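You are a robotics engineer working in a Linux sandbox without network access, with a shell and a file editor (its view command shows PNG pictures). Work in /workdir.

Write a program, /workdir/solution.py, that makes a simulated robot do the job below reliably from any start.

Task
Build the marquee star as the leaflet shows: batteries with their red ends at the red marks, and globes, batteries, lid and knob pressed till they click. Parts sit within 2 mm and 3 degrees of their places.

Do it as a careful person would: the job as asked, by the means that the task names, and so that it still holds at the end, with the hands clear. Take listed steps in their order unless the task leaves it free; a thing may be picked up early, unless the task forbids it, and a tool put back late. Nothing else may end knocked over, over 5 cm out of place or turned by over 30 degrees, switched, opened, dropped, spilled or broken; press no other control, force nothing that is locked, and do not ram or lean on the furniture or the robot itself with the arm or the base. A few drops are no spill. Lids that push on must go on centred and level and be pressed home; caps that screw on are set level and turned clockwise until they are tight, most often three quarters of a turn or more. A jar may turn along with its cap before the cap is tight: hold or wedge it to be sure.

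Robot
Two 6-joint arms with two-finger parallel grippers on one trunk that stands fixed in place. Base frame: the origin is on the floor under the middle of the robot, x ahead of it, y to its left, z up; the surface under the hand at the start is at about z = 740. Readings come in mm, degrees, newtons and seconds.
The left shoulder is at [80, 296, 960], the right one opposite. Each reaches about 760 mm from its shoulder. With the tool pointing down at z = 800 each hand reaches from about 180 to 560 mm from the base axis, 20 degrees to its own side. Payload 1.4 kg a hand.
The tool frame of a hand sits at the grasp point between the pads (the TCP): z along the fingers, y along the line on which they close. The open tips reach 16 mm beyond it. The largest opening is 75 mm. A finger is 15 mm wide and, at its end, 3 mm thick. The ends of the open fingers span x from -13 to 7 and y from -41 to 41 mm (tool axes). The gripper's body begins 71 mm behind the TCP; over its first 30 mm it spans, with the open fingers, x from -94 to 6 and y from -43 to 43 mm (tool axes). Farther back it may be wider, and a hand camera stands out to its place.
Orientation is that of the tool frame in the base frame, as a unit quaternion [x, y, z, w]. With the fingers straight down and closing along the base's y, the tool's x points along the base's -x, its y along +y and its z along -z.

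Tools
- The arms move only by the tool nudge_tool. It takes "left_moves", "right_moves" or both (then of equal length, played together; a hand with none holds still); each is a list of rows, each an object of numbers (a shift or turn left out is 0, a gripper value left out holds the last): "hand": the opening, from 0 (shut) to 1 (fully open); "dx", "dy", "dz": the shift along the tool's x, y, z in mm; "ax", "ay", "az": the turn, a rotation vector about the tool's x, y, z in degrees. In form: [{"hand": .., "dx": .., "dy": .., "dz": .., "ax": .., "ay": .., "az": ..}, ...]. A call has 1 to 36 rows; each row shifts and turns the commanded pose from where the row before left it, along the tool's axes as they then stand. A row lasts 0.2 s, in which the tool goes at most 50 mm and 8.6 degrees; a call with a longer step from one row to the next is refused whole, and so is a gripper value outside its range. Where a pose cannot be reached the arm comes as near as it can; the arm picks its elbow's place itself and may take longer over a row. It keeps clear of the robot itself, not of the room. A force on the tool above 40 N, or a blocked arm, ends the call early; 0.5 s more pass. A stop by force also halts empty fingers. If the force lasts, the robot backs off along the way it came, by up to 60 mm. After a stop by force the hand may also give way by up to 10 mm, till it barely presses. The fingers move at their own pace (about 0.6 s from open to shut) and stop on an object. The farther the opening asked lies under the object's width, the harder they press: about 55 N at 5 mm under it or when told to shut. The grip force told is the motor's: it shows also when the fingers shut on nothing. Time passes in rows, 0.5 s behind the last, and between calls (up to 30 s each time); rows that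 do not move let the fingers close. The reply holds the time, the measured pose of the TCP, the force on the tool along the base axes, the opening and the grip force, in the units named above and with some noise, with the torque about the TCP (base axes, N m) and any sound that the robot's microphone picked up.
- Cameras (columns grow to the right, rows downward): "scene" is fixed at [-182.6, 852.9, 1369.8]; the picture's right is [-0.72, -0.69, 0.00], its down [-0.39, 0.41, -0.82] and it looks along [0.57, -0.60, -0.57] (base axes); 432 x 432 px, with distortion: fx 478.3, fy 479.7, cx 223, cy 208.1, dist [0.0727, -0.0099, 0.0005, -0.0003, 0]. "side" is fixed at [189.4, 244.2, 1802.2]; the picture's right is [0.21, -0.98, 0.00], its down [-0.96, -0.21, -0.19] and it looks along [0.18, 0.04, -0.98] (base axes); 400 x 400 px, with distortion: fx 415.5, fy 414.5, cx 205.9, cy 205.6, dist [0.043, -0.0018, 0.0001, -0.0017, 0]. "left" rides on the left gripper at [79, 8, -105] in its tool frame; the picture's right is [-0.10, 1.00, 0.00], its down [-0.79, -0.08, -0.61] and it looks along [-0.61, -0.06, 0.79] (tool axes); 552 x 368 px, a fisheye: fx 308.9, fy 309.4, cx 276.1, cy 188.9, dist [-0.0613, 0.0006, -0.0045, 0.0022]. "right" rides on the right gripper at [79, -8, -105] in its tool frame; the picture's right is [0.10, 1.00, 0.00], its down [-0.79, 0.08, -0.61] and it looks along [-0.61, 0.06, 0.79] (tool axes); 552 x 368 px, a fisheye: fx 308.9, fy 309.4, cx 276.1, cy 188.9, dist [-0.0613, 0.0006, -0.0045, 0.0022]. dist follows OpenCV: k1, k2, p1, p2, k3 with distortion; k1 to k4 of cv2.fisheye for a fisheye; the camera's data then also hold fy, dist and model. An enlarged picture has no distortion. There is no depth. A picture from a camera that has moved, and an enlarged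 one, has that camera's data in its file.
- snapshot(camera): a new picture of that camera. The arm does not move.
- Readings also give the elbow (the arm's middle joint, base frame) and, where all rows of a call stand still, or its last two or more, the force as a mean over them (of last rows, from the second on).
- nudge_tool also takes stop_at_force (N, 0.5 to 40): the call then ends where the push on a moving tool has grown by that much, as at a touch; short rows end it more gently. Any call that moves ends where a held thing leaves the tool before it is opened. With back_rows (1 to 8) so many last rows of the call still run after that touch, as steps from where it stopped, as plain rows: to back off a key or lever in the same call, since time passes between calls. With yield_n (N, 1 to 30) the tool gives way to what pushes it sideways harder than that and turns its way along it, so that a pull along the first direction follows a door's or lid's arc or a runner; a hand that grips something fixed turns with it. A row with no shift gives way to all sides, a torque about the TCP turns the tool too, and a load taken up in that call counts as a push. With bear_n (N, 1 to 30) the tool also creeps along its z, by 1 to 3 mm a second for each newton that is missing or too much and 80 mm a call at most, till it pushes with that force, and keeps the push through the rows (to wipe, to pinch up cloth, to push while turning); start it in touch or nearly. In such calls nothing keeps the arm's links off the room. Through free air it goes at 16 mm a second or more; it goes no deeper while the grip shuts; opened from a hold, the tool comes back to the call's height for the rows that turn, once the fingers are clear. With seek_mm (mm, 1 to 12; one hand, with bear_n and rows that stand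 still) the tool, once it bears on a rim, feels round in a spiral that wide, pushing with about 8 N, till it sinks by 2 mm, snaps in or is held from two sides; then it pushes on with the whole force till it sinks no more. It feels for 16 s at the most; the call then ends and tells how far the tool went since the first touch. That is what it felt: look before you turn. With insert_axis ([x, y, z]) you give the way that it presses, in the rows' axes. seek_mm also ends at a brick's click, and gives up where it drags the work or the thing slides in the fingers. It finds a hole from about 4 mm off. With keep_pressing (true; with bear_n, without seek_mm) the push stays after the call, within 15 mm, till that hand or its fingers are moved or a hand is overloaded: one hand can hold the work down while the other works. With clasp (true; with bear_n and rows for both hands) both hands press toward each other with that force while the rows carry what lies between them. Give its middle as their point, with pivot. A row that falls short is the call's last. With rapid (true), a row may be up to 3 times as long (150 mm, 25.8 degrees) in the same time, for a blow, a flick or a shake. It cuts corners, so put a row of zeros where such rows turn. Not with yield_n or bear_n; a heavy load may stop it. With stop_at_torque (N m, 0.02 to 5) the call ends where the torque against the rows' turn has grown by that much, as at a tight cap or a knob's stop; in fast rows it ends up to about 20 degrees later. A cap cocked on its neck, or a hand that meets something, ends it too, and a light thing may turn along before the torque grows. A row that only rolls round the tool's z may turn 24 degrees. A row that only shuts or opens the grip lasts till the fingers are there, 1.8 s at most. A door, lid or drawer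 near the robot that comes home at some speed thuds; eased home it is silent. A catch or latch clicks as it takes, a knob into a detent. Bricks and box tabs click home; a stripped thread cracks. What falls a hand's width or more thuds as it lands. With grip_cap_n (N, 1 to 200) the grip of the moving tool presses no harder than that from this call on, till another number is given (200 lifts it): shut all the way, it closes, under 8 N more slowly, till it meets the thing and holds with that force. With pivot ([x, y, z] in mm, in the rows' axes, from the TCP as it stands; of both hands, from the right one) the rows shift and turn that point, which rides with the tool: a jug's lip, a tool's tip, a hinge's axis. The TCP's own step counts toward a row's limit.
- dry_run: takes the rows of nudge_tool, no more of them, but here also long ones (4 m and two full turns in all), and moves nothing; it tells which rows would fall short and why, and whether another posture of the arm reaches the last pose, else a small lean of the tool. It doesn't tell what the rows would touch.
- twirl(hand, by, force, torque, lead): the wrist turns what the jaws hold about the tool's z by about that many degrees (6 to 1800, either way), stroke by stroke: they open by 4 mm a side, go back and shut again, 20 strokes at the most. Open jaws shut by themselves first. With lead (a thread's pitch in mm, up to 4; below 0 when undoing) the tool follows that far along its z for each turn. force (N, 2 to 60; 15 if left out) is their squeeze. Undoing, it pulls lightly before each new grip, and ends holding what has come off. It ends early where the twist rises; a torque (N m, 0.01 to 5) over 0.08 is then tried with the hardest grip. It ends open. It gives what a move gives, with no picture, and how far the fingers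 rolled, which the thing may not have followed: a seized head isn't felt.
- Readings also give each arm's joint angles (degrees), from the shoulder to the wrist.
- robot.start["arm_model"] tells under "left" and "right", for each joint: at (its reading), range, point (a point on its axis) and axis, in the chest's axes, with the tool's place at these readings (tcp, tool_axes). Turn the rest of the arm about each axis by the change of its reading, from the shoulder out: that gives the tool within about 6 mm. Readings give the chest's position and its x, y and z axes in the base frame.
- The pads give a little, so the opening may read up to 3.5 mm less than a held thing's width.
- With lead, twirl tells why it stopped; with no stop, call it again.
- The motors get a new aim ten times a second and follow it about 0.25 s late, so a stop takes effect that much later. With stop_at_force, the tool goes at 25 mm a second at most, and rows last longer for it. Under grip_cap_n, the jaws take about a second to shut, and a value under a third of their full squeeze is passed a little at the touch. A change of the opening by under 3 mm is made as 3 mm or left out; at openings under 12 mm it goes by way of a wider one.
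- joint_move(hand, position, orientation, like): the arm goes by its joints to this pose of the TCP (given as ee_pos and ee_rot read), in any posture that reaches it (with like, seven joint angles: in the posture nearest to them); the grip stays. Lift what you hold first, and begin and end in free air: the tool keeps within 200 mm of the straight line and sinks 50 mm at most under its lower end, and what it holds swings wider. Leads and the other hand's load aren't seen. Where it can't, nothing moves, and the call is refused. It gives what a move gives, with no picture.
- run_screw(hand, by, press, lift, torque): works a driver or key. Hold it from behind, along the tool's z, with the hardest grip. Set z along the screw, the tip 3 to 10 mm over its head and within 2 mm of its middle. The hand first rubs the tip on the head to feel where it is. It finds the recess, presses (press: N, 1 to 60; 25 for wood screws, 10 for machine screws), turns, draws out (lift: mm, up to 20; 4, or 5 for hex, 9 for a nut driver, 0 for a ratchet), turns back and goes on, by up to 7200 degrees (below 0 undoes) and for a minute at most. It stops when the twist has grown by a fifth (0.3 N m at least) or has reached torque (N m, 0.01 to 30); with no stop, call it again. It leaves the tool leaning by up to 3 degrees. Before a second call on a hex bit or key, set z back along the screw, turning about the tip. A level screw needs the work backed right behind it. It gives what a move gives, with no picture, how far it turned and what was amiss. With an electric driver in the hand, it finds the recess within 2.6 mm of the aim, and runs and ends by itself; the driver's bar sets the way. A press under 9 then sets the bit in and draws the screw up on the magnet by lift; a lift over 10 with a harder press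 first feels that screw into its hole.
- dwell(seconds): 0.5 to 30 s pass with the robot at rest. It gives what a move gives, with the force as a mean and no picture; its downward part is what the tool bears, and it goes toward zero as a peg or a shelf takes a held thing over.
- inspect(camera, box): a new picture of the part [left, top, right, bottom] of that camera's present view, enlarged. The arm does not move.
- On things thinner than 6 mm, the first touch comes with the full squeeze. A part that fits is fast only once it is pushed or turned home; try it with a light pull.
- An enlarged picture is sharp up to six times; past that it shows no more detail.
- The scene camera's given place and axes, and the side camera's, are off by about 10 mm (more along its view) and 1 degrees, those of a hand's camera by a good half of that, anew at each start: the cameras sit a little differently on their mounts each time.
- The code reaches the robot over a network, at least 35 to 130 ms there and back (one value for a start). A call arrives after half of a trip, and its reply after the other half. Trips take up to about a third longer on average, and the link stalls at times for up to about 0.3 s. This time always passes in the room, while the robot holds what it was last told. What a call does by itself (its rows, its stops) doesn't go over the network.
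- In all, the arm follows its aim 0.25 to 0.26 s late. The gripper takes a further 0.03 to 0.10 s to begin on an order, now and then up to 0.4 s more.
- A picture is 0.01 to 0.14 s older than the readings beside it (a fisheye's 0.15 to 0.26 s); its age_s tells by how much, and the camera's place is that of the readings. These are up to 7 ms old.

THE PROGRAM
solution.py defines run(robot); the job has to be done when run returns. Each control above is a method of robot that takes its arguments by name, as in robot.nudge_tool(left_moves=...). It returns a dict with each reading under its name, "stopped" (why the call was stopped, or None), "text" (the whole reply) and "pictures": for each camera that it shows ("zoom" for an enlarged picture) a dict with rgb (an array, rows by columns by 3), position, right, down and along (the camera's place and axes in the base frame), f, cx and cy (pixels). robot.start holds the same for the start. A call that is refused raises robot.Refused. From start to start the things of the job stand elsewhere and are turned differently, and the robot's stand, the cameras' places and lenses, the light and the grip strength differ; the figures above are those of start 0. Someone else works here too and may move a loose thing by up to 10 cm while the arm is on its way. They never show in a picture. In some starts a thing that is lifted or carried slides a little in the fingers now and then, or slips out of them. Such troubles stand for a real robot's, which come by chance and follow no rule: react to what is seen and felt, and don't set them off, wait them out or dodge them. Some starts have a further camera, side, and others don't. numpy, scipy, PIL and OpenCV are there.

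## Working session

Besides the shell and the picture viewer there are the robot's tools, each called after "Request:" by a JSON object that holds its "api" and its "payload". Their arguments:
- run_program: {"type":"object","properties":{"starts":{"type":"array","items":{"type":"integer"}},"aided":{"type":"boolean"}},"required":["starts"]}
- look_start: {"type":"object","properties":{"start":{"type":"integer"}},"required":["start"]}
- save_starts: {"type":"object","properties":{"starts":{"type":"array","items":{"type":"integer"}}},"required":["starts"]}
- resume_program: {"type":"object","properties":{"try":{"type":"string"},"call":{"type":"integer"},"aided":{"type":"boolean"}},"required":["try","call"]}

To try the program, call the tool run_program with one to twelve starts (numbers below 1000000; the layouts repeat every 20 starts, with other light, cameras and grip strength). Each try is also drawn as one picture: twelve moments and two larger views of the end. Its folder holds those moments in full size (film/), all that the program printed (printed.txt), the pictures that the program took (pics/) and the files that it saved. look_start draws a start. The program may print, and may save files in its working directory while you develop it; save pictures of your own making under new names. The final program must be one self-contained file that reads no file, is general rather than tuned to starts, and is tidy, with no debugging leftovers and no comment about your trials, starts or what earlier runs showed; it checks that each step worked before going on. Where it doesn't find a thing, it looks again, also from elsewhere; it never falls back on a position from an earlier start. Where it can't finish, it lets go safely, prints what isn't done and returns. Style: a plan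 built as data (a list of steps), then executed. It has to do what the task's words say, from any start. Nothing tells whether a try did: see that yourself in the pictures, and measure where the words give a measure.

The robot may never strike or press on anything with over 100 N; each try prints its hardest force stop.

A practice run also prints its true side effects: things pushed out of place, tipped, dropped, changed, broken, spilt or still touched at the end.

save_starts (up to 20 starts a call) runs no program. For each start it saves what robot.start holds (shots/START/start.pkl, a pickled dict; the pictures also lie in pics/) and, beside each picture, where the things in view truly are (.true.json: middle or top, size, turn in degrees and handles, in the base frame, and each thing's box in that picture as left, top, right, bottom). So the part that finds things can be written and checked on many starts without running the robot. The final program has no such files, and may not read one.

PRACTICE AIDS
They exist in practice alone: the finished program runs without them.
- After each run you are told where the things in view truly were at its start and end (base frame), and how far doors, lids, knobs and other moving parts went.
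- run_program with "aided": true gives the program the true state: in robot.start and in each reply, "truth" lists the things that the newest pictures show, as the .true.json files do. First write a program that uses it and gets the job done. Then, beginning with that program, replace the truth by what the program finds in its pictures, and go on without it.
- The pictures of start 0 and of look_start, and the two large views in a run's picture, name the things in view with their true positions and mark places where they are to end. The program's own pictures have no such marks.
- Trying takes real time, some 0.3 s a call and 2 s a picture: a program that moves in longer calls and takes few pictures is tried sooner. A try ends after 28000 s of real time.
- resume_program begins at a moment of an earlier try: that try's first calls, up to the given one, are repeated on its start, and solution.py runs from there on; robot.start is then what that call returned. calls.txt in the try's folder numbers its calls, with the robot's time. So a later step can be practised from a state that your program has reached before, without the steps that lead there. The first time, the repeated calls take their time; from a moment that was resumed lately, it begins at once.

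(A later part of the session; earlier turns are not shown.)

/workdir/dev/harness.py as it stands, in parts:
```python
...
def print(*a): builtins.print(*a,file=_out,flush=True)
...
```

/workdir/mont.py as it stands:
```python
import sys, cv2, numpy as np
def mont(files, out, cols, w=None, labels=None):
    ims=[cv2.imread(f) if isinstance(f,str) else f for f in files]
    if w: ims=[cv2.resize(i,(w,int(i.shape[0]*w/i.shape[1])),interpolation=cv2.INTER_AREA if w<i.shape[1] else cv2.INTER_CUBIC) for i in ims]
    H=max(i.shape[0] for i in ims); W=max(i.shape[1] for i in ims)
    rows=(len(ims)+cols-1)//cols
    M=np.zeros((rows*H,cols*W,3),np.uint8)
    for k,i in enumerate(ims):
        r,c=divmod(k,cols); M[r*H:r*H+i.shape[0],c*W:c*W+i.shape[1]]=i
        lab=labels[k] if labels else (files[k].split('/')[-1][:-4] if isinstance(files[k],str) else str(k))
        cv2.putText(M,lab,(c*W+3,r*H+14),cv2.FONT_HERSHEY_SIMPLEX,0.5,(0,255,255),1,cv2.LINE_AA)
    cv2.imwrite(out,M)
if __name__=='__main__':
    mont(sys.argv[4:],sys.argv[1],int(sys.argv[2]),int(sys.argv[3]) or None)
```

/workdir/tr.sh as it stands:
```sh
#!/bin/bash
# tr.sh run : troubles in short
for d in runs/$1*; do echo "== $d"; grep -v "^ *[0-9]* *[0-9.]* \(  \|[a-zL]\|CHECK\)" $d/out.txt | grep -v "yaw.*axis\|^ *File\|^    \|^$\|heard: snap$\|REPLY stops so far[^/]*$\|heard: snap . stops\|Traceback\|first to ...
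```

```bash
cd /workdir && ./tr.sh 028 200; grep -n "pink globe\|in the way\|LEG" runs/028_start2/out.txt | cut -c1-230 | head -70
```

```text
== runs/028_start10
D0@106|D1@125| 158  378.9 REPLY left hand out of reach, approached as far as the arm can: row 8 (row 8: the arm would meet the robot's body; short by 7.0 mm and 0.0 degrees)|white globe at the top: the arm fell short|D2@179|D3@218|D4@263|white globe at the lower left: the white globe is not where it was|D5@321|D6@366|D7@392|D8@415|D9@438|D10@457|D11@476|real 2000.5561697483063 cpu 188.546816029|
== runs/028_start2
D0@144|D1@164|D2@203|D3@236|      4 pink globe on the right: the pink globe is not where it was|pink globe on the right: no hand can get at the pink globe|white globe at the lower left: the white globe is not where it was|D4@310|      2 pink globe on the right: something is in the way of the hand|D5@375|D6@421|D7@445|D8@468|D9@491|battery lid: no lid is in sight|D10@583|D11@602|real 2619.8883833885193 cpu 283.846691623|
== runs/028_start5
D0@112|D1@134|D2@174|D3@228|D4@296|D5@337| 358  875.1 REPLY stopped in row 8 (right hand): the held thing left the tool; the commanded pose is now the measured one|white globe at the lower right: stopped in row 8 (right hand): the held thing left the tool; the commanded pose is now the measured one|D6@379|D7@403|D8@439|D9@476|D10@501|      2 dimmer knob: the knob does not go in|D11@714|real 3166.288629770279 cpu 179.335732049|
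== runs/028_start7
D0@108|D1@129|D2@162|D3@196|D4@233|D5@264|D6@300|D7@324|D8@349|D9@373|D10@391|D11@413|real 1606.8928961753845 cpu 98.372387629|
== runs/028_start8
D0@135|D1@157|D2@189|D3@208|D4@241|D5@272|D6@317|D7@342|D8@367|D9@392|D10@410|D11@428|real 1682.4478652477264 cpu 124.951670791|
== runs/028_start9
D0@104|D1@127|D2@170|D3@203|D4@253|D5@293|D6@327|D7@354|D8@378|D9@416|D10@437|D11@456|real 1831.8483538627625 cpu 137.436109585|
37:  44  108.5 look from right [ 418.94 -170.92  857.11] for ['liner', 'rim', 'battery', 'lid', 'pink globe', 'white globe', 'knob']
45:  52  108.5 confirm pink globe True share 1.00 length 61 hue 0.02 at [ 486.67 -216.2   763.03] [f029]
47:  53  108.5 confirm pink globe False share 0.23 length 81 hue 0.53 at [ 426.31 -214.11  758.79] [f030]
57:  60  129.0 look from left [419.56 425.75 851.2 ] for ['liner', 'rim', 'lid', 'pink globe', 'white globe']
69:  70  140.8 look from left [440.18 298.86 846.25] for ['lid', 'pink globe', 'white globe']
78:  78  153.4 look from right [ 439.76 -302.08  942.32] for ['lid', 'pink globe', 'white globe']
83:  83  153.4 confirm pink globe True share 0.77 length 76 hue 0.13 at [ 508.84 -129.81  759.65] [f052]
123:pink globe [ 486.34 -216.03  763.6 ] yaw 24 axis [0. 0. 1.]
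128:pink globe [ 509.51 -128.57  758.3 ] yaw 87 axis [0.05 1.   0.  ]
133: 122  227.0 LEG glitter liner over the sockets: left cost 0.0 last True w 24 take [418.52 370.57 795.  ] z [-0.01  0.01 -1.  ] put [483.81  91.49 774.4 ] z [ 0.  0. -1.]
154: 145  274.2 LEG rim round the liner: left cost 0.1 last True w 3.6 take [483.67 385.19 775.78] z [-0.  0. -1.] put [486.55 157.33 773.52] z [ 0.   -0.01 -1.  ]
175: 165  311.8 LEG white globe at the top: right cost 9.4 last False w 24.6 take [ 553.11 -335.81  761.49] z [ 0.63 -0.13 -0.77] put [357.65 -79.53 773.43] z [ 0.2  -0.54 -0.82]
190: 179  364.0 LEG white globe at the top: left cost 1.6 last True w 24.6 take [356.34 -78.79 774.48] z [ 0.42  0.   -0.91] put [537.95  92.38 780.44] z [ 0.04 -0.42 -0.91]
219: 204  434.0 LEG pink globe on the left: right cost 3.8 last False w 24.6 take [ 486.34 -216.03  772.6 ] z [ 0.  0. -1.] put [396.  -32.  766.6] z [ 0.  0. -1.]
221: 207  456.3 sight pink globe share 1.00 length 61 off [ 1.34 -1.75 -1.72  0.    0.    0.  ] at [ 488.28 -217.09  761.88] axis [0. 0. 1.] error 1.7 hue 0.02 [f094]
226: 212  468.7 held pink globe share 0.86 length 67 off [ 0.94  0.2  -1.9   0.05  0.05 -0.02] in tool [ 0.1   0.2  10.81] [f095]
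232: 217  479.9 LEG pink globe on the left: left cost 0.2 last True w 24.6 take [395.49 -30.53 769.42] z [-0.   -0.17 -0.98] put [502.16 139.92 781.48] z [ 0.16 -0.04 -0.99]
234: 220  496.7 sight pink globe share 0.79 length 83 off [-0.37 -1.49  1.92  0.    0.   24.  ] at [395.12 -34.1  759.52] axis [0. 0. 1.] error -1.9 hue 0.15 [f096]
240: 226  510.6 held pink globe share 0.82 length 67 off [ 0.02 -0.4  -0.18 -1.1   0.43  0.04] in tool [-0.35  0.15 11.73] [f098]
244: 229  517.0 held pink globe share 0.70 length 69 off [ 0.04  0.05 -0.03 -0.22  0.64  0.02] in tool [-0.29  0.17 11.74] [f099]
252: 236  529.8 DONE 3 pink globe on the left
254: 237  530.8 LEG pink globe on the right: right cost 18.1 last False w 24.6 take [ 509.3  -132.67  769.58] z [ 0.02  0.34 -0.94] put [460.04 -90.1  769.4 ] z [ 0.16  0.34 -0.93]
256: 240  545.5 sight pink globe share 0.56 length 89 off [ 1.28 -0.43  4.58  0.    0.    0.  ] at [ 510.18 -124.02  757.02] axis [0.05 1.   0.  ] error 1.3 hue 0.10 [f100]
257:pink globe on the right: the pink globe is not where it was
259: 242  545.5 confirm pink globe False share 0.60 length 90 hue 0.09 at [ 510.37 -123.85  758.19] [f101]
260: 243  550.7 look from right [ 482.13 -147.01  841.95] for ['pink globe']
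261: 245  558.5 look from right [ 481.75 -146.9   844.93] for ['pink globe']
263: 247  558.5 confirm pink globe True share 0.98 length 87 hue 0.16 at [ 511.56 -125.03  756.76] [f102]
264: 247  558.5 LEG pink globe on the right: right cost 19.6 last False w 24.6 take [ 509.97 -132.03  767.84] z [ 0.1   0.6  -0.79] put [ 448.04 -177.9   769.4 ] z [ 0.16 -0.34 -0.93]
266: 249  572.3 sight pink globe share 0.62 length 66 off [  5.09   4.15   2.85 -74.98   2.56   1.96] at [ 511.76 -119.7   753.37] axis [-0.26  0.97  0.  ] error 4.9 hue 0.13 [f103]
268: 249  572.3 sight pink globe share 0.55 length 87 off [  0.31   4.24   3.25 -53.93   0.     2.83] at [ 511.85 -119.54  758.16] axis [0.1  0.99 0.05] error 0.1 hue 0.12 [f104]
269:pink globe on the right: the pink globe is not where it was
271: 251  572.3 confirm pink globe False share 0.58 length 84 hue 0.13 at [ 511.92 -119.74  758.51] [f105]
272: 252  578.7 look from right [ 481.53 -146.98  844.96] for ['pink globe']
274: 254  578.7 confirm pink globe True share 0.99 length 88 hue 0.09 at [ 511.4  -123.79  758.08] [f106]
275: 254  578.7 LEG pink globe on the right: right cost 22.7 last False w 24.6 take [ 510.66 -130.8   768.07] z [ 0.06  0.58 -0.81] put [ 448.04 -177.9   769.4 ] z [ 0.16 -0.34 -0.93]
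277: 256  591.7 sight pink globe share 0.64 length 70 off [  4.49   2.27   1.71 -47.99  -2.82   1.26] at [ 511.74 -121.04  753.81] axis [0.21 0.98 0.05] error 4.5 hue 0.09 [f107]
279: 256  591.7 sight pink globe share 0.56 length 87 off [  0.13   2.37   1.83 -47.99  -2.82   1.26] at [ 511.8  -120.89  758.17] axis [0.21 0.98 0.05] error 0.1 hue 0.08 [f108]
280:pink globe on the right: the pink globe is not where it was
282: 258  591.7 confirm pink globe False share 0.55 length 86 hue 0.10 at [ 511.85 -121.07  758.61] [f109]
283: 259  597.7 look from right [ 479.86 -149.6   836.63] for ['pink globe']
285: 261  597.7 confirm pink globe True share 0.97 length 78 hue 0.07 at [ 511.31 -123.92  758.25] [f110]
286: 261  597.7 LEG pink globe on the right: right cost 25.7 last False w 24.6 take [ 510.57 -130.87  768.07] z [ 0.06  0.58 -0.81] put [ 448.04 -177.9   769.4 ] z [ 0.16 -0.34 -0.93]
288: 263  611.0 sight pink globe share 0.64 length 67 off [  5.01   3.35   2.62 -47.99  -2.82   1.26] at [ 511.89 -119.72  753.29] axis [0.21 0.98 0.05] error 5.0 hue 0.08 [f111]
290: 263  611.0 sight pink globe share 0.57 length 87 off [ -0.94   2.49   1.52 -47.99  -2.82   1.26] at [ 511.38 -121.02  759.24] axis [0.21 0.98 0.05] error -0.9 hue 0.10 [f112]
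291:pink globe on the right: the pink globe is not where it was
293: 265  611.0 confirm pink globe False share 0.53 length 88 hue 0.14 at [ 511.94 -120.08  757.88] [f113]
294: 266  617.1 look from right [ 479.91 -147.74  838.46] for ['pink globe']
295: 268  624.8 look from right [ 483.11 -145.63  846.55] for ['pink globe']
297: 270  624.8 confirm pink globe True share 0.98 length 87 hue 0.15 at [ 511.82 -125.32  757.56] [f114]
298: 270  624.8 LEG pink globe on the right: right cost 24.0 last False w 24.6 take [ 506.89 -133.27  765.85] z [ 0.39  0.67 -0.63] put [ 524.86 -204.29  766.94] z [ 0.26 -0.64 -0.72]
300: 272  638.7 sight pink globe share 0.86 length 43 off [ 4.76  3.79  1.41 62.81 -2.69 -4.94] at [ 511.16 -121.12  753.62] axis [ 0.83 -0.54  0.1 ] error 4.7 hue 0.15 [f115]
302: 272  638.7 sight pink globe share 0.81 length 55 off [-0.26  3.3   0.63 50.99  2.8  -1.34] at [ 510.5  -122.06  758.59] axis [ 0.93 -0.36  0.  ] error -0.3 hue 0.15 [f116]
304: 272  638.7 LEG pink globe on the right: left cost inf last True w 24.6 take [ 502.1  -118.84  758.3 ] z [ 0.93 -0.36 -0.  ] put [498.13  38.56 760.72] z [0. 0. 1.]
305:pink globe on the right: no hand can get at the pink globe
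307: 274  638.7 confirm pink globe True share 0.77 length 59 hue 0.17 at [ 510.06 -122.88  758.93] [f117]
308: 274  638.7 LEG white globe at the lower left: right cost 8.2 last False w 24.6 take [ 483.38 -155.57  766.64] z [ 0.11  0.71 -0.69] put [348.73  -3.58 767.43] z [ 0.44 -0.37 -0.82]
321: 283  664.1 LEG white globe at the lower left: right cost 7.8 last False w 24.6 take [ 477.86 -149.82  767.08] z [ 0.57  0.37 -0.73] put [348.73  -3.58 767.43] z [ 0.44 -0.37 -0.82]
327: 285  680.8 LEG white globe at the lower left: right cost 2.1 last True w 24.6 take [ 478.51 -151.4   773.99] z [ 0.33  0.37 -0.87] put [439.82 121.49 780.37] z [ 0.34  0.36 -0.87]
360: 313  744.5 LEG pink globe on the right: right cost 13.8 last False w 24.6 take [ 510.91 -121.54  770.3 ] z [ 0. -0. -1.] put [462.  -86.  770.3] z [ 0.  0. -1.]
362: 315  755.1 sight pink globe share 0.73 length 82 off [ 2.47 -0.9   0.69 -6.    0.    0.  ] at [ 511.12 -122.66  755.83] axis [ 0.93 -0.36  0.  ] error 2.5 hue 0.06 [f133]
364:pink globe on the right: something is in the way of the hand
365: 318  764.1 LEG pink globe on the right: right cost 16.1 last False w 24.6 take [ 510.37 -124.6   770.12] z [ 0.06  0.16 -0.98] put [ 522.  -140.   770.3] z [ 0.  0. -1.]
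367: 320  772.0 sight pink globe share 0.73 length 84 off [0.36 0.2  0.16 0.   0.   0.  ] at [ 511.34 -122.52  757.94] axis [ 0.93 -0.36  0.  ] error 0.4 hue 0.10 [f134]
369:pink globe on the right: something is in the way of the hand
370: 323  780.8 LEG pink globe on the right: right cost 16.1 last False w 24.6 take [ 508.21 -119.23  769.4 ] z [ 0.26 -0.27 -0.93] put [460.04 -90.1  769.4 ] z [ 0.16  0.34 -0.93]
372: 325  788.9 sight pink globe share 0.96 length 92 off [ -0.69  -4.78   0.26 -47.82 -11.29   5.03] at [ 509.86 -127.08  758.99] axis [0.87 0.44 0.21] error -0.7 hue 0.03 [f135]
374: 325  788.9 LEG pink globe on the right: right cost 21.5 last False w 24.6 take [ 506.07 -133.34  767.81] z [ 0.32  0.52 -0.79] put [462.   -90.1  769.58] z [ 0.    0.34 -0.94]
376: 327  798.9 sight pink globe share 0.94 length 81 off [ 1.45  1.39 -2.44 -0.    3.    0.  ] at [ 507.38 -126.79  756.37] axis [0.88 0.45 0.16] error 1.9 hue 0.08 [f136]
378: 327  798.9 LEG pink globe on the right: right cost 14.5 last False w 29.9 take [ 502.45 -126.96  769.56] z [ 0.22 -0.08 -0.97] put [ 463.87 -183.87  770.3 ] z [ 0.  0. -1.]
```

```bash
cd /workdir && cat fm.py tb.py; python3 fm.py 028_start2 100 102 103 115 133 135; python3 tb.py 028_start2 236 238 globe; sed -n '/DONE 9/,/DONE 10/p' runs/028_start2/out.txt | cut -c1-170 | head -90
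```

```text
import sys,cv2,numpy as np
from mont import mont
ims=[cv2.imread(f'runs/{sys.argv[1]}/f{int(n):03d}.jpg') for n in sys.argv[2:]]
W=520; ims=[cv2.resize(i,(W,int(W*i.shape[0]/i.shape[1]))) for i in ims]; H=max(i.shape[0] for i in ims)
ims=[np.pad(i,((0,H-i.shape[0]),(0,0),(0,0))) for i in ims]; c=3 if len(ims)>4 else 2
while len(ims)%c: ims.append(0*ims[0])
cv2.imwrite('v/a.png',np.vstack([np.hstack(ims[i:i+c]) for i in range(0,len(ims),c)]))
import pickle,sys,numpy as np
L=[x for x in pickle.load(open(f'runs/{sys.argv[1]}/log.pkl','rb')) if x[0]!='fit']; a,b=int(sys.argv[2]),int(sys.argv[3]); last=None
for n,(name,kw,r) in enumerate(L,1):
    if a<=n<=b and r.get('truth'):
        s=' | '.join(f"{t['name'].split()[-1][:4]} {t['centre']} y{t['yaw']:.0f} t{t['tilt']:.0f}" for t in r['truth'] if any(k in t['name'] for k in sys.argv[4:]))
        if s!=last: print(n,s)
        last=s
236 glob [502.0, -97.0, 758.0] y119 t90 | glob [509.0, -123.0, 758.0] y-59 t90 | glob [538.0, 87.0, 769.0] y-63 t0 | glob [485.0, -145.0, 761.0] y-86 t0 | glob [504.0, 141.0, 769.0] y26 t0 | tray [447.0, -183.0, 749.0] y-86 t0
 491 1191.5 DONE 9 lower battery
 492 1192.6 CHECKPOINT c10
 493 1195.3 look from right [404.91 -10.56 931.7 ] for ['lid']
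 495 1195.3 confirm lid False share 0.94 length 120 hue 0.09 at [ 360.74 -222.84  744.1 ] [f173]
 496 1195.3 confirm lid False share 0.47 length 224 hue 0.13 at [ 690.91 -479.71  740.8 ] [f174]
 497 1195.3 confirm lid False share 0.57 length 224 hue 0.09 at [ 633.24 -487.03  740.29] [f175]
 499 1205.9 look from left [440.55 300.73 854.5 ] for ['lid']
 501 1205.9 confirm lid False share 0.58 length 196 hue 0.64 at [342.47 -72.64 746.41] [f176]
 502 1205.9 confirm lid False share 0.49 length 255 hue 0.57 at [316.77 286.33 747.37] [f177]
 503 1205.9 confirm lid False share 0.46 length 245 hue 0.06 at [509.38 264.83 745.88] [f178]
 505 1217.6 look from right [ 414.5  -170.62  941.1 ] for ['lid']
 507 1217.6 confirm lid False share 0.92 length 128 hue 0.07 at [ 359.13 -223.07  744.49] [f179]
 508 1217.6 confirm lid False share 0.59 length 204 hue 0.48 at [545.7  -89.83 745.86] [f180]
 509 1217.6 confirm lid False share 0.63 length 191 hue 0.61 at [343.3  -96.46 745.7 ] [f181]
 511 1228.1 look from left [415.45 432.81 943.11] for ['lid']
 514 1235.7 look from right [ 418.33 -432.59  855.09] for ['lid']
 516 1235.7 confirm lid False share 0.49 length 226 hue 0.04 at [ 547.14 -270.86  745.91] [f182]
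 517 1235.7 confirm lid False share 0.47 length 232 hue 0.38 at [ 547.89 -281.17  745.91] [f183]
 518 1235.7 confirm lid False share 0.46 length 227 hue 0.32 at [ 541.64 -288.29  746.37] [f184]
 520 1244.3 look from left [351.8   59.26 938.81] for ['lid']
 522 1250.2 look from left [405.62 587.55 851.89] for ['lid']
 524 1250.2 confirm lid False share 0.58 length 127 hue 0.27 at [366.9  149.37 746.71] [f185]
 525 1250.2 confirm lid False share 0.51 length 127 hue 0.24 at [370.04 181.   761.8 ] [f186]
 526 1250.2 confirm lid False share 0.69 length 141 hue 0.50 at [311.06 305.42 746.88] [f187]
 527 1255.9 look from left [483.09 143.46 851.8 ] for ['lid']
 529 1255.9 confirm lid False share 0.39 length 228 hue 0.14 at [220.09 257.08 741.29] [f188]
 530 1255.9 confirm lid False share 0.40 length 226 hue 0.15 at [221.04 256.96 741.79] [f189]
 531 1255.9 confirm lid False share 0.30 length 212 hue 0.39 at [214.35 200.4  740.14] [f190]
 533 1267.1 look from right [ 236.26 -153.18  852.78] for ['lid']
 535 1267.1 confirm lid False share 0.40 length 187 hue 0.09 at [ 559.44 -484.53  739.56] [f191]
 536 1267.1 confirm lid False share 0.49 length 197 hue 0.29 at [ 543.51 -529.36  741.41] [f192]
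 537 1267.1 confirm lid False share 0.35 length 128 hue 0.20 at [348.01  53.82 752.48] [f193]
 539 1276.2 look from left [511.4  299.51 944.28] for ['lid']
 541 1276.2 confirm lid False share 0.44 length 246 hue 0.49 at [556.47 678.63 740.49] [f194]
 542 1276.2 confirm lid False share 0.46 length 247 hue 0.08 at [511.58 263.09 745.99] [f195]
 543 1276.2 confirm lid False share 0.47 length 217 hue 0.42 at [545.32 -67.16 746.82] [f196]
battery lid: no lid is in sight
 544 1280.5 look from left [419.11 169.38 853.9 ] for ['lid']
 546 1280.5 confirm lid False share 0.00 length 47 hue 0.01 at [495.06 262.36 746.  ] [f197]
 547 1280.5 confirm lid False share 0.46 length 219 hue 0.42 at [542.58 -73.88 746.45] [f198]
 548 1280.5 confirm lid False share 0.03 length 58 hue 0.02 at [484.45 262.44 746.16] [f199]
 550 1291.9 look from right [ 416.59 -172.69  942.59] for ['lid']
 552 1291.9 confirm lid False share 0.92 length 128 hue 0.07 at [ 359.08 -223.51  744.54] [f200]
 553 1291.9 confirm lid False share 0.61 length 198 hue 0.61 at [343.53 -96.96 745.87] [f201]
 554 1291.9 confirm lid False share 0.50 length 238 hue 0.57 at [ 337.6  -104.08  746.35] [f202]
 556 1304.1 look from left [478.19 452.42 851.93] for ['lid']
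 558 1304.1 confirm lid False share 0.54 length 175 hue 0.47 at [312.95 298.04 746.44] [f203]
 559 1304.1 confirm lid False share 0.32 length 101 hue 0.02 at [340.32 476.11 745.24] [f204]
 560 1304.1 confirm lid False share 0.08 length 123 hue 0.02 at [333.78 470.49 746.11] [f205]
 562 1313.7 look from right [ 414.67 -430.46  849.99] for ['lid']
 564 1313.7 confirm lid False share 0.50 length 227 hue 0.04 at [ 546.84 -270.58  745.94] [f206]
 565 1319.2 look from right [253.16  28.25 852.2 ] for ['lid']
 567 1319.2 confirm lid True share 0.99 length 137 hue 0.09 at [ 357.49 -219.6   744.14] [f207]
 567 1319.2 LEG battery lid: right cost 0.8 last True w 6 take [ 353.46 -214.49  774.33] z [ 0.2  -0.23 -0.95] put [357.65 110.36 785.51] z [ 0.02  0.32 -0.95]
 569 1325.6 sight lid share 1.00 length 153 off [-7.2   1.71 -1.63  0.36  0.28 -0.13] at [ 359.56 -224.3   744.34] axis [0. 0. 1.] error 1.7 hue 0.06 [f208]
 569 1325.6 take changes by [-6.71 -1.51  2.18  0.38 -0.28  0.01] cost 3.3
 570 1329.0    settle 0 [-0.79  0.34 -0.34] turn 0.44
 571 1330.8 gripped width 4.7 for 6 miss [-0.53  0.57 -0.4 ] force [0.11 0.13 0.66]
 572 1333.3 lifted width 4.7 force [ 0.8  0.3 -1.1]
 574 1341.1 board share 0.80 length 1737 off [ 0.27 -1.58 -1.35 -0.86  0.12 -0.03] [f209]
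 575 1341.1 held lid share 0.98 length 162 off [ 0.72 -0.2  -0.33  0.24  0.1  -0.27] in tool [ 4.47  0.31 28.3 ] [f210]
 575 1341.1 put changes by [ 1.    1.1   0.31 -0.73  0.91  0.05] cost 3.5 miss [ 2.56  0.51 40.67] turn 1.2 lead [-0.48 -1.02  0.  ]
 576 1344.6    settle 0 [-0.2   0.16  0.5 ] turn 0.10
 577 1344.6 held lid share 0.99 length 134 off [ 0.04  0.02  0.07  0.06 -0.05  0.03] in tool [ 4.49  0.28 28.22] [f211]
 577 1344.6 put changes by [ 0.   -0.    0.08 -0.05 -0.05  0.04] cost 3.5 miss [-0.18  0.12 10.57] turn 0.1 lead [-0.48 -1.02  0.  ]
 578 1346.2 down miss [-0.07  0.79  1.09] force [-0.3 -1.1  2.6]
 579 1348.0 bear 4 z 756.6 ceiling 760.5 force [0.75 1.21 7.6 ]
 580 1349.7 REPLY heard: snap
 580 1349.7 bear 8 z 754.3 ceiling 760.5 force [-1.41 -1.53 11.03]
 581 1351.2 relaxed miss [ 1.34 -0.05  0.33] force [-0.56 -0.92  1.72]
 583 1355.3 DONE 10 battery lid
```

View /workdir/v/a.png

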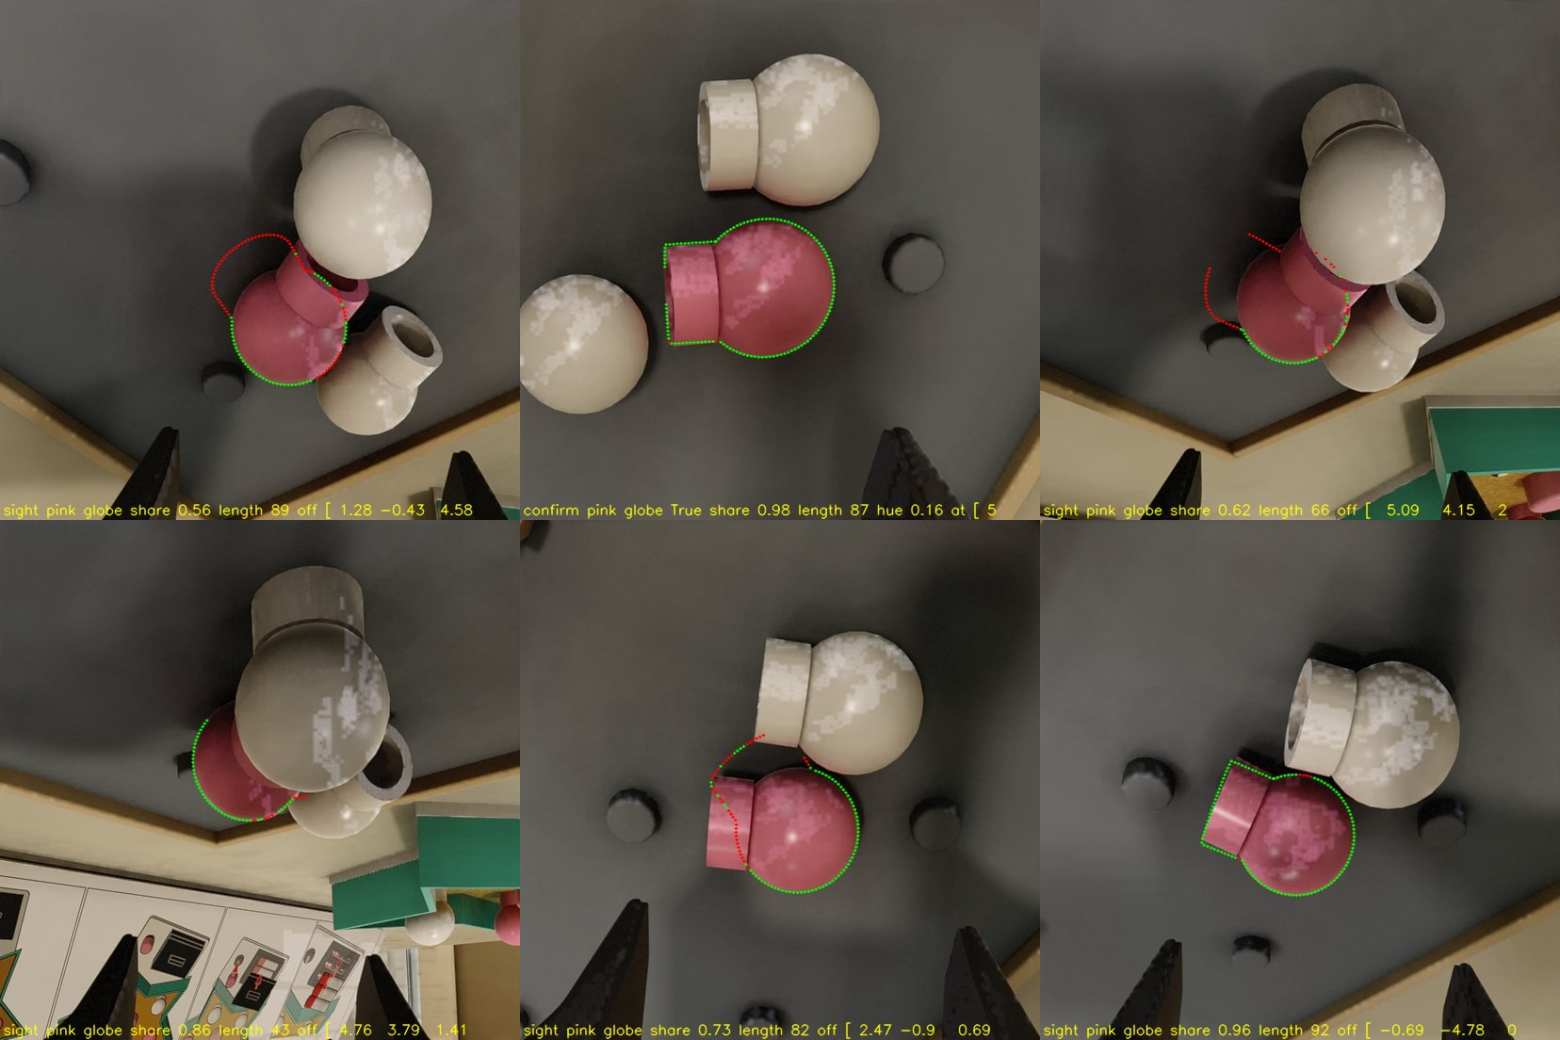

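```bash
cd /workdir && cat ins.py; python3 ins.py 028 | cut -c1-230 | head -80
```

```text
import re,sys,glob,numpy as np
def vec(s): return np.array([float(x) for x in s.replace(',',' ').split()])
want=sys.argv[2] if len(sys.argv)>2 else ''
for d in sorted(glob.glob(f'runs/{sys.argv[1]}*')):
    line=''; head=''
    def flush():
        global line
        if line and re.search(want,line): print(line)
        line=''
    for l in open(d+'/out.txt'):
        if ' LEG ' in l:
            flush()
            m=re.search(r'LEG (.*?): (\w+) cost (\S+) last (\w+) w (\S+).*put \[(.*?)\] z \[(.*?)\]',l); p,z=vec(m[6]),vec(m[7])
            sh=np.array([60,300 if m[2]=='left' else -300]); r=p[:2]-sh; R=np.linalg.norm(r); r/=R
            k=[x for x in('liner','rim','globe','lid','battery','knob') if x in m[1][:14]][0]
            head=f"{d.split('start')[1]:>3} {l[:4]} {k[:5]:5} {m[2][0]} w{float(m[5]):.0f} c{m[3]} R{R:.0f} r{np.degrees(np.arcsin(z[:2]@r)):.0f} t{np.degrees(np.arcsin(z[1]*r[0]-z[0]*r[1])):.0f}"
        m=re.search(r'\d (down) miss \[(.*?)\]',l)
        if m:
            v=vec(m[2])
            if m[1]=='down': line=(line+' |' if line else head)+' d[%.1f %.1f %.1f]'%tuple(v)
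            else: line+=' %s:%.1f'%(m[1][5:],v[2])
        m=re.search(r'bear (\d+) z (\S+) ceiling (\S+)',l)
        if m and line: line+=' %s:%.1f'%(m[1],float(m[2])-(float(m[3]) if m[3]!='inf' else 760))
        if line and 'snap' in l: line+=' SNAP'
        m=re.search(r'press (\d+)',l)
        if m and line: line+=' p'+m[1]
        m=re.search(r'check .*share (\S+).*off \[(.*?)\]',l)
        if m and line: line+=' chk %s '%m[1]+' '.join('%.1f'%x for x in vec(m[2]))
    flush()
 10   83 liner l w24 c0.0 R406 r0 t0 d[0.3 -0.4 -0.4] 4:-9.7 chk 0.93 0.3 0.5 1.0 0.1 -0.0 0.1
 10  107 rim   l w4 c0.1 R389 r0 t-0 d[-0.1 0.1 -0.8] 4:-7.6 chk 0.93 -0.1 -0.6 -0.2 -0.2 -0.2 -0.0
 10  160 globe l w25 c0.7 R459 r-0 t10 d[0.7 -0.1 2.6] 4:-3.5 8:-4.6 SNAP 13:-7.0
 10  193 globe l w25 c0.1 R413 r5 t-0 d[0.9 -0.3 2.3] 4:-3.5 8:-4.4 SNAP 13:-6.6
 10  245 globe l w25 c0.1 R436 r4 t2 d[0.9 -0.2 2.0] 4:-4.2 8:-5.2 SNAP 13:-7.2
 10  304 globe l w25 c0.1 R356 r1 t4 d[0.2 -0.3 2.4] 4:-3.3 8:-4.3 SNAP 13:-6.1
 10  348 globe l w25 c0.1 R373 r4 t-3 d[0.1 -0.1 2.5] 4:-3.1 8:-4.4 SNAP 13:-6.1
 10  367 batte l w50 c0.7 R281 r-1 t-0 d[0.5 0.2 8.0] chk 0.96 0.2 -0.7 8.7 0.9 0.0 -0.0 8:4.6 SNAP 13:0.2
 10  393 batte l w50 c0.7 R297 r0 t0 d[-1.5 0.4 7.8] chk 0.96 0.1 -0.6 7.6 -0.1 1.4 0.6 8:4.6 SNAP 13:0.1
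 10  416 batte l w50 c1.0 R262 r6 t2 d[0.5 -0.4 8.1] chk 0.96 0.2 -1.1 7.9 0.4 0.3 0.6 8:4.6 SNAP 13:-0.4
 10  439 lid   l w6 c0.7 R279 r5 t-17 d[0.1 -0.1 0.9] 4:-3.4 8:-4.1 SNAP 13:-5.4
 10  458 knob  r w18 c0.7 R505 r18 t-4 d[0.5 0.4 0.9] 4:-6.0 8:-7.5 SNAP 13:-9.7
  2  122 liner l w24 c0.0 R472 r0 t0 d[0.7 -0.7 -0.6] 4:-10.2 chk 0.94 -0.2 0.5 1.0 -0.2 0.0 0.5
  2  145 rim   l w4 c0.1 R450 r0 t-1 d[0.5 -0.0 -1.2] 4:-9.0 chk 0.82 0.7 0.1 -1.0 0.2 -1.3 0.2
  2  179 globe l w25 c1.6 R521 r12 t-22 d[0.5 -0.3 1.9] 4:-4.4 8:-6.3 SNAP 13:-9.0
  2  217 globe l w25 c0.2 R470 r9 t1 d[-0.1 0.1 1.6] 4:-4.8 8:-6.0 SNAP 13:-8.3
  2  285 globe r w25 c2.1 R567 r30 t-1 d[0.0 0.9 4.2] 4:-4.1 8:-5.9 SNAP 13:-9.0
  2  352 globe l w25 c1.0 R506 r13 t14 d[0.6 -0.7 2.1] 4:-4.6 8:-5.9 SNAP 13:-8.7
  2  404 globe l w25 c0.1 R447 r4 t-2 d[-0.3 -0.7 2.0] 4:-4.2 8:-5.6 SNAP 13:-7.9
  2  422 batte l w50 c3.1 R349 r15 t8 d[0.2 0.4 7.8] chk 0.80 0.3 -0.1 8.2 -1.6 -0.7 -0.8 SNAP 8:-6.9
  2  446 batte r w50 c3.7 R517 r13 t-20 d[0.5 0.7 8.9] chk 0.93 0.2 -0.3 7.1 -0.5 -1.0 -0.9 SNAP 8:-1.1
  2  469 batte r w50 c2.9 R499 r9 t-15 d[-0.5 -0.2 7.5] chk 0.84 0.3 -1.5 7.8 0.5 -0.7 0.6 SNAP 8:-0.6
  2  567 lid   r w6 c0.8 R507 r16 t10 d[-0.1 0.8 1.1] 4:-3.9 SNAP 8:-6.2
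  2  584 knob  r w18 c0.0 R460 r-0 t0 d[0.1 0.7 1.4] 4:-5.7 8:-7.1 SNAP 13:-8.9
  5   90 liner l w24 c0.0 R364 r0 t0 d[0.2 0.3 -0.1] 4:-9.5 chk 0.96 -0.3 0.7 0.6 -0.2 -0.1 -0.0
  5  113 rim   l w4 c0.0 R321 r0 t-0 d[1.6 -0.3 -3.1] 4:-10.9 chk 0.94 -0.6 0.3 -0.8 -0.5 -0.2 0.0
  5  151 globe l w25 c0.6 R411 r9 t-12 d[0.4 -0.6 1.6] 4:-4.7 8:-6.1 SNAP 13:-8.2
  5  208 globe l w25 c0.2 R357 r0 t0 d[0.3 0.1 2.4] 4:-3.6 8:-4.5 13:-5.9 SNAP 18:-7.4
  5  246 globe r w25 c0.9 R502 r18 t-9 d[-0.2 -0.5 8.8] 4:3.3 | d[-1.0 -0.7 7.7] 4:2.4 | d[0.5 -0.1 7.3] 4:1.8 | d[0.0 0.1 1.6] 4:-4.5 8:-5.4 SNAP 13:-6.7
  5  314 globe l w25 c0.2 R310 r-0 t4 d[-0.2 -0.5 2.5] 4:-3.1 8:-4.0 SNAP 13:-5.7
  5  360 globe r w25 c1.7 R481 r6 t14 d[0.1 0.9 1.9] 4:-3.8 8:-4.6 SNAP 13:-5.9
  5  380 batte l w50 c4.1 R251 r-9 t-8 d[-0.8 0.4 7.8] chk 0.97 0.1 -0.6 8.2 0.5 4.0 1.2 8:4.8 SNAP 13:0.0
  5  416 batte l w50 c1.5 R266 r-5 t-3 d[-0.4 0.1 8.5] chk 0.96 0.1 -0.6 7.4 -0.4 1.4 1.6 8:4.3 SNAP 13:-0.2
  5  452 batte l w50 c3.6 R242 r-12 t-12 d[-0.1 -0.1 7.7] chk 0.99 0.1 -0.3 7.1 -0.8 -0.9 -0.3 8:4.8 SNAP 13:-0.6
  5  477 lid   r w6 c0.5 R474 r11 t5 d[0.4 1.5 0.9] 4:-3.9 SNAP 8:-5.3
  5  502 knob  r w18 c0.0 R426 r-0 t1 d[0.1 0.9 2.7] 4:-4.0 8:-4.8 13:-5.4 18:-6.0 | d[0.6 1.0 4.8] 4:-1.7 8:-2.5 13:-3.4 18:-4.1 23:-7.6 | d[0.1 0.1 11.4] 4:4.9 | d[0.4 1.2 11.2] 4:5.0 | d[-0.3 0.5 11.4] 4:4.8 | d[-0.2 -0.2 12.4]
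  5  585 knob  r w18 c0.1 R425 r1 t6 d[-0.1 1.1 5.4] 4:-1.1 8:-1.8 13:-2.4 18:-4.2 | d[-0.7 0.8 6.6] 4:0.1 | d[0.6 0.7 7.7] 4:1.3 | d[0.3 0.1 12.5] 4:6.2 | d[-0.1 2.1 7.0] 4:0.5 | d[0.5 0.7 3.4] 4:-3.3 8:-3.7 13:-4.6 18:-5.9 23:-1
  5  665 knob  r w18 c0.3 R415 r-2 t6 d[-0.0 0.8 4.3] 4:-2.8 8:-3.7 13:-4.0 18:-5.5 | d[-0.3 0.9 3.5] 4:-3.5 8:-4.1 13:-4.6 18:-5.5 23:-8.4 | d[-1.2 0.8 2.5] 4:-4.3 8:-4.9 13:-5.3 18:-6.1 SNAP 23:-9.4
  7   88 liner l w24 c0.0 R420 r0 t0 d[0.1 0.0 0.1] 4:-9.2 chk 0.99 -0.0 0.5 0.4 0.2 0.1 0.0
  7  109 rim   l w4 c0.0 R456 r0 t-0 d[0.3 -0.6 -0.9] 4:-7.5 chk 0.87 1.1 -0.1 -0.9 -0.6 -0.6 -0.0
  7  144 globe l w25 c0.0 R473 r0 t0 d[0.5 -0.2 3.1] 4:-3.0 8:-4.2 SNAP 13:-6.3
  7  178 globe l w25 c0.5 R428 r14 t-2 d[0.6 -0.8 2.6] 4:-3.6 8:-5.0 SNAP 13:-6.7
  7  213 globe l w25 c0.5 R445 r13 t7 d[0.3 -0.2 1.4] 4:-4.9 8:-5.8 SNAP 13:-7.9
  7  247 globe l w25 c0.1 R373 r1 t5 d[-0.0 -0.8 2.0] 4:-3.8 8:-4.7 SNAP 13:-6.4
  7  281 globe l w25 c0.4 R385 r-3 t4 d[-0.4 0.3 1.9] 4:-4.0 8:-4.9 SNAP 13:-6.8
  7  301 batte l w50 c0.7 R294 r0 t-0 d[0.9 0.0 8.4] chk 0.97 0.1 -0.4 7.0 0.1 -0.8 -1.0 8:4.8 SNAP 13:0.6
  7  325 batte l w50 c0.7 R310 r1 t1 d[0.0 0.6 7.8] chk 0.95 0.1 -0.2 7.2 0.1 0.9 -0.2 8:3.2 SNAP 13:0.0
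  7  350 batte l w50 c1.0 R275 r1 t1 d[1.0 0.1 8.6] chk 0.96 0.0 0.2 7.0 0.1 0.6 0.2 8:3.9 SNAP 13:0.4
  7  374 lid   l w6 c0.2 R292 r1 t-6 d[0.1 -0.3 0.9] 4:-3.5 8:-4.1 SNAP 13:-5.7
  7  392 knob  l w18 c1.0 R308 r12 t-13 d[0.2 -0.7 0.2] 4:-6.3 8:-7.0 SNAP 13:-8.6
  8  110 liner l w24 c0.1 R464 r0 t0 d[-0.4 -0.1 1.0] 4:-8.0 chk 0.90 0.5 -0.6 0.7 -0.1 -0.3 -0.1
  8  136 rim   l w4 c0.0 R389 r0 t0 d[0.6 0.6 -0.6] 4:-7.7 chk 0.90 -0.4 -0.0 -0.5 0.1 0.4 0.3
  8  171 globe l w25 c0.1 R440 r0 t-0 d[0.9 -0.0 3.5] 4:-2.6 8:-3.4 SNAP 13:-5.2
  8  190 globe l w25 c3.5 R400 r30 t-15 d[0.5 -0.3 1.6] 4:-4.4 8:-5.2 SNAP 13:-7.0
  8  224 globe l w25 c1.0 R403 r13 t7 d[0.6 -0.6 1.5] 4:-4.4 8:-5.1 SNAP 13:-6.8
  8  255 globe l w25 c0.1 R344 r3 t4 d[0.0 0.3 1.4] 4:-4.1 8:-4.6 SNAP 13:-6.1
  8  299 globe l w25 c0.1 R344 r3 t-4 d[0.1 0.0 2.2] 4:-3.4 8:-3.9 SNAP 13:-5.3
  8  318 batte l w50 c0.8 R260 r-1 t0 d[0.7 -0.0 8.4] chk 0.95 0.2 0.0 7.9 0.5 -0.7 -0.1 8:3.2 SNAP 13:0.9
  8  343 batte l w50 c1.0 R278 r0 t1 d[-0.5 -0.9 7.4] chk 0.80 0.1 -0.5 7.9 -0.5 0.2 0.0 8:3.1 SNAP 13:0.6
  8  368 batte l w50 c2.3 R241 r6 t0 d[-0.2 0.2 8.6] chk 0.93 0.2 0.0 7.8 -0.3 0.5 0.2 8:3.3 SNAP 13:0.8
  8  393 lid   l w6 c0.4 R260 r-1 t-12 d[-0.1 0.5 1.0] 4:-3.2 8:-3.4 SNAP 13:-4.5
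  8  411 knob  l w18 c1.7 R263 r8 t-22 d[-0.2 -0.2 0.5] 4:-5.6 8:-6.2 SNAP 13:-7.5
  9   77 liner l w24 c0.0 R361 r0 t0 d[0.2 -0.8 0.1] 4:-8.6 chk 0.95 0.1 -0.5 0.3 -0.2 -0.5 0.2
  9  105 rim   l w4 c0.0 R309 r0 t-0 d[0.1 -0.7 -0.9] 4:-8.5 chk 0.85 0.2 0.5 -0.3 0.1 -0.2 0.1
  9  128 globe l w25 c1.4 R411 r6 t-25 d[-0.2 -0.5 9.4] 4:3.9 | d[-1.0 -0.2 8.5] 4:3.0 | d[0.2 -0.5 0.9] 4:-4.7 8:-6.0 SNAP 13:-8.1
  9  185 globe l w25 c0.2 R365 r0 t-0 d[0.3 0.0 2.6] 4:-3.1 8:-3.6 SNAP 13:-5.0
  9  236 globe l w25 c0.2 R395 r4 t3 d[0.8 -0.7 1.4] 4:-4.1 8:-5.1 SNAP 13:-6.7
  9  269 globe l w25 c0.5 R310 r1 t5 d[-0.3 0.0 1.9] 4:-3.6 8:-4.0 SNAP 13:-5.7
  9  307 globe l w25 c0.1 R333 r4 t-2 d[-0.4 0.1 2.5] 4:-3.1 8:-3.9 SNAP 13:-5.3
  9  328 batte l w50 c0.8 R240 r-0 t-1 d[-0.6 0.2 8.5] chk 0.90 0.1 -1.3 8.2 2.2 0.5 0.4 8:5.7 SNAP 13:1.3
  9  355 batte l w50 c1.2 R256 r0 t0 d[-0.6 -0.3 8.1] chk 0.92 0.2 -0.6 8.1 -1.7 -0.9 -0.7 8:5.6 SNAP 13:1.1
  9  392 batte l w50 c1.5 R225 r-5 t-2 d[-1.2 0.3 6.7] chk 0.95 0.1 -0.8 7.6 0.0 -0.7 -1.0 8:5.9 SNAP 13:1.3
  9  417 lid   r w6 c1.2 R519 r23 t8 d[-0.2 0.8 1.6] 4:-3.9 SNAP 8:-6.2
  9  438 knob  r w18 c0.2 R468 r-1 t7 d[0.1 0.3 1.8] 4:-5.6 8:-7.1 SNAP 13:-8.9
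```

```bash
cd /workdir && cat off.py te3.py ed.py; python3 - <<'E'
import pickle
L=[x for x in pickle.load(open('runs/028_start2/log.pkl','rb')) if x[0]!='fit']
print(L[239][2]['truth'][:3])
E
```

```text
import json,glob,pickle,os,time,sys
for f in sorted(glob.glob('dev/m[0-9]*.py')): exec(compile(open(f).read(),f,'exec'))
from mont import mont
np.set_printoptions(precision=2, suppress=True, linewidth=200)
if os.path.exists('v/a.png'): os.remove('v/a.png')
def loadpic(f):
    d=json.load(open(f[:-4]+'.json')); d={k:(np.array(v) if isinstance(v,list) else v) for k,v in d.items()}
    d['rgb']=cv2.imread(f)[:,:,::-1].copy(); return d
def campose(p): return pose(p['position'],Rotation.from_matrix(np.array([p[k] for k in('right','down','along')]).T).as_matrix())
def rd(r,h): return pose(r[h+'_ee_pos'],Rotation.from_quat(r[h+'_ee_rot']).as_matrix())
def gam(im,g=0.5): return (255*(im/255.)**g).astype(np.uint8)
def draw(view,camera,fits,s=1.0,g=0.7):
    im=cv2.resize(gam(view.image,g)[:,:,::-1],None,fx=s,fy=s,interpolation=cv2.INTER_CUBIC)
    for f in fits:
        if f.length:
            for u,ok in zip(view.project(apply(inv(camera)@f.place,f.outline.points)),f.good): cv2.circle(im,tuple(np.int32((u+.5)*s*8-4)),6,(0,255,0) if ok else (0,0,255),-1,cv2.LINE_AA,3)
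    return im
def truth(s):
    th={}
    for f in glob.glob(f'shots/{s}/pics/*.true.json'):
        for x in json.load(open(f))['things']: th[(x['name'],tuple(x['centre']))]=x
    return list(th.values())
def true_things(s,tr=None):
    out=[]
    for t in tr or truth(s):
        c=np.array(t['centre']); R=rz(t['yaw']); n=t['name']; foot=t['foot_top_z'][0]
        at=lambda k,off,z: out.append(Thing(k,pose([*(c+R@[*off,0])[:2],z],R)))
        if n=='star backboard': at(BOARD,(0,25.85),740)
        elif n=='globe tray': at(TRAY,(0,0),740); at(HOLDERS,(0,0),740)
        elif n=='star tray': at(TRAY,(0,0),740)
        elif n=='glitter liner': at(LINER,(0,-9.5),c[2]-9.5)
        elif n=='star rim': at(RIM,(0,-10.3),c[2]-13)
        elif n=='battery': at(BATTERY,(0,0),c[2])
        elif n=='battery lid': at(LID,(0,0),foot)
        elif n=='dimmer knob': at(KNOB,(0,0),foot)
        elif n=='marquee leaflet': at(LEAFLET,(0,-96),740)
        elif 'shirt' in n: at(SHIRT,(0,0),740)
        elif 'globe' in n:
            R=R@ry(t['tilt']); out.append(Thing(PINK_GLOBE if 'pink' in n else WHITE_GLOBE,pose(c+R@[0,0,2.6],R)))
    return out

def read_joints(name,reply):
    angles = np.delete(reply[f'{name}_joint angles'], 2)
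    J, miss = jacobian(name, angles), reply[f'{name}_ee_pos'] - tool_at(name, angles)[:3, 3]
    return angles + J.T @ np.linalg.solve(J @ J.T + 11 * np.eye(3), miss)
def fits_of(run):
    L=pickle.load(open(f'runs/{run}/log.pkl','rb')); out={}; last=None; kw0=None; pic=None; tr=None
    for name,kw,r in L:
        if name=='fit': out[kw['n']]=dict(kw,pic=pic,reply=last,hand=kw0['camera'],truth=tr)
        elif name in('inspect','snapshot'): kw0=kw; pic=list(r['pictures'].values())[0]; tr=r.get('truth')
        elif r: last=r
    return out
def view_of(run,f):
    p=f['pic']
    if 'jpg' in p: return View(dict(p,rgb=cv2.imdecode(p['jpg'],1)))
    for q in glob.glob(f"runs/{run}/pics/*.json"):
        d=json.load(open(q))
        if 'f' in d and all(np.allclose(d[k],p[k]) for k in('f','cx','cy','position')): return View(loadpic(q[:-5]+'.png'))
def note(*a,**k): pass
def bench_of(f):
    st=pickle.load(open(f'runs/{f}.pkl','rb')); K={k.name:k for k in [*STOCK,HOLDERS,STAND]}
    b=Builder.__new__(Builder); b.things=[]; b.lost=[]; b.arms=[]; b.cleared=True
    for n,p,s in st['things']: t=Thing(K[n],p); t.seat=s; b.things.append(t)
    for d in st['arms']:
        a=Arm.__new__(Arm); vars(a).update(d); a.lens=View.__new__(View); vars(a.lens).update(d['lens']); a.load=None; b.arms.append(a)
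    return b
exec(open('off.py').read())
import re
res=[]
for run in sorted(x[5:] for x in glob.glob(f'runs/{sys.argv[1]}*')):
    F=fits_of(run); out=open(f'runs/{run}/out.txt').read()
    done={int(m[2]):int(m[1]) for m in re.finditer(r'^ *(\d+) +\S+ DONE (\d+)',out,re.M)}
    L=[x for x in pickle.load(open(f'runs/{run}/log.pkl','rb')) if x[0]!='fit']
    for i in (2,3,4,5,6,11):
        if i not in done: continue
        b=bench_of(f'{run}/c{i}'); step=PLAN[i]; nm=step.kind.name.split()[-1]
        fs=[f for f in F.values() if done[i-1]<f['call']<=done[i]]
        wide=None
        for k,f in enumerate(fs):
            if f['text'].startswith('board share'): wide=f['place']; cur=[wide]*3
            if f['text'].startswith('held') and wide is not None and f['truth']:
                arm=[a for a in b.arms if a.name==f['hand']][0]; tool=f['camera']@inv(arm.mount); view=view_of(run,f); held=f['place']
                seatp=(wide@step.seat)[:3,3]
                if norm((held[:3,3]-seatp)[:2])>8: continue
                def near(tr,p): return min((np.array(t['centre']) for t in tr if nm in t['name']),key=lambda c:norm(c-p))
                tp=near(f['truth'],held[:3,3]); ts=near(L[done[i]-1][2]['truth'],seatp)
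                hand=hand_bodies(tool,f['reply'][arm.name+'_width'])+[(step.kind.solids,held)]
                seated=[s.moved(t.seat) for t in b.seated() for s in t.kind.solids]
                f1=Fit(view,f['camera'],BOARD.solids,cur[1],[1,1,.3,.1,.1,.3],hand+[(seated,cur[1])],2.5)
                if f1.share>.65: cur[1]=f1.place
                f2=Fit(view,f['camera'],BOARD.solids+seated,cur[2],[1,1,.3,.1,.1,.3],hand,2.5)
                if f2.share>.65: cur[2]=f2.place
                h=held[2,3]-seatp[2]
                if h<20:
                    ax=unit((tool[:3,3]-f['camera'][:3,3])*[1,1,0])[:2]; R=np.array([ax,[-ax[1],ax[0]]])
                    c=apply(held,[0,0,-2.6 if nm=='globe' else 8])
                    e=[R@((c-apply(p@step.seat,[0,0,0]))[:2]-(tp-ts)[:2]) for p in cur]
                    res.append(np.r_[int(run.split('start')[1]),i,np.concatenate(e),f1.share,f1.length,f2.share,f2.length])
A=np.array(res); key=A[:,0]*100+A[:,1]; M=np.array([A[key==k].mean(0) for k in np.unique(key)])
print(M); print('mean',M[:,2:8].mean(0),'sd',M[:,2:8].std(0),'max',np.abs(M[:,2:8]-M[:,2:8].mean(0)).max(0))
def sub(f,*pairs):
    import glob
    f=glob.glob(f'dev/{f}*.py')[0] if not f.endswith('.py') else f
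    s=open(f).read()
    for a,b in zip(pairs[::2],pairs[1::2]):
        assert a in s,(f,a)
        s=s.replace(a,b)
    open(f,'w').write(s)
[{'name': 'star backboard', 'centre': [458.0, 93.0, 751.0], 'size': [206.0, 268.0, 22.0], 'yaw': -94.0, 'tilt': 0, 'foot_top_z': [740.0, 762.0]}, {'name': 'glitter liner', 'centre': [486.0, 82.0, 760.0], 'size': [189.0, 180.0, 19.0], 'yaw': -166.0, 'tilt': 0, 'foot_top_z': [751.0, 770.0]}, {'name': 'star rim', 'centre': [488.0, 101.0, 758.0], 'size': [205.0, 195.0, 26.0], 'yaw': -22.0, 'tilt': 0, 'foot_top_z': [745.0, 771.0]}]
```

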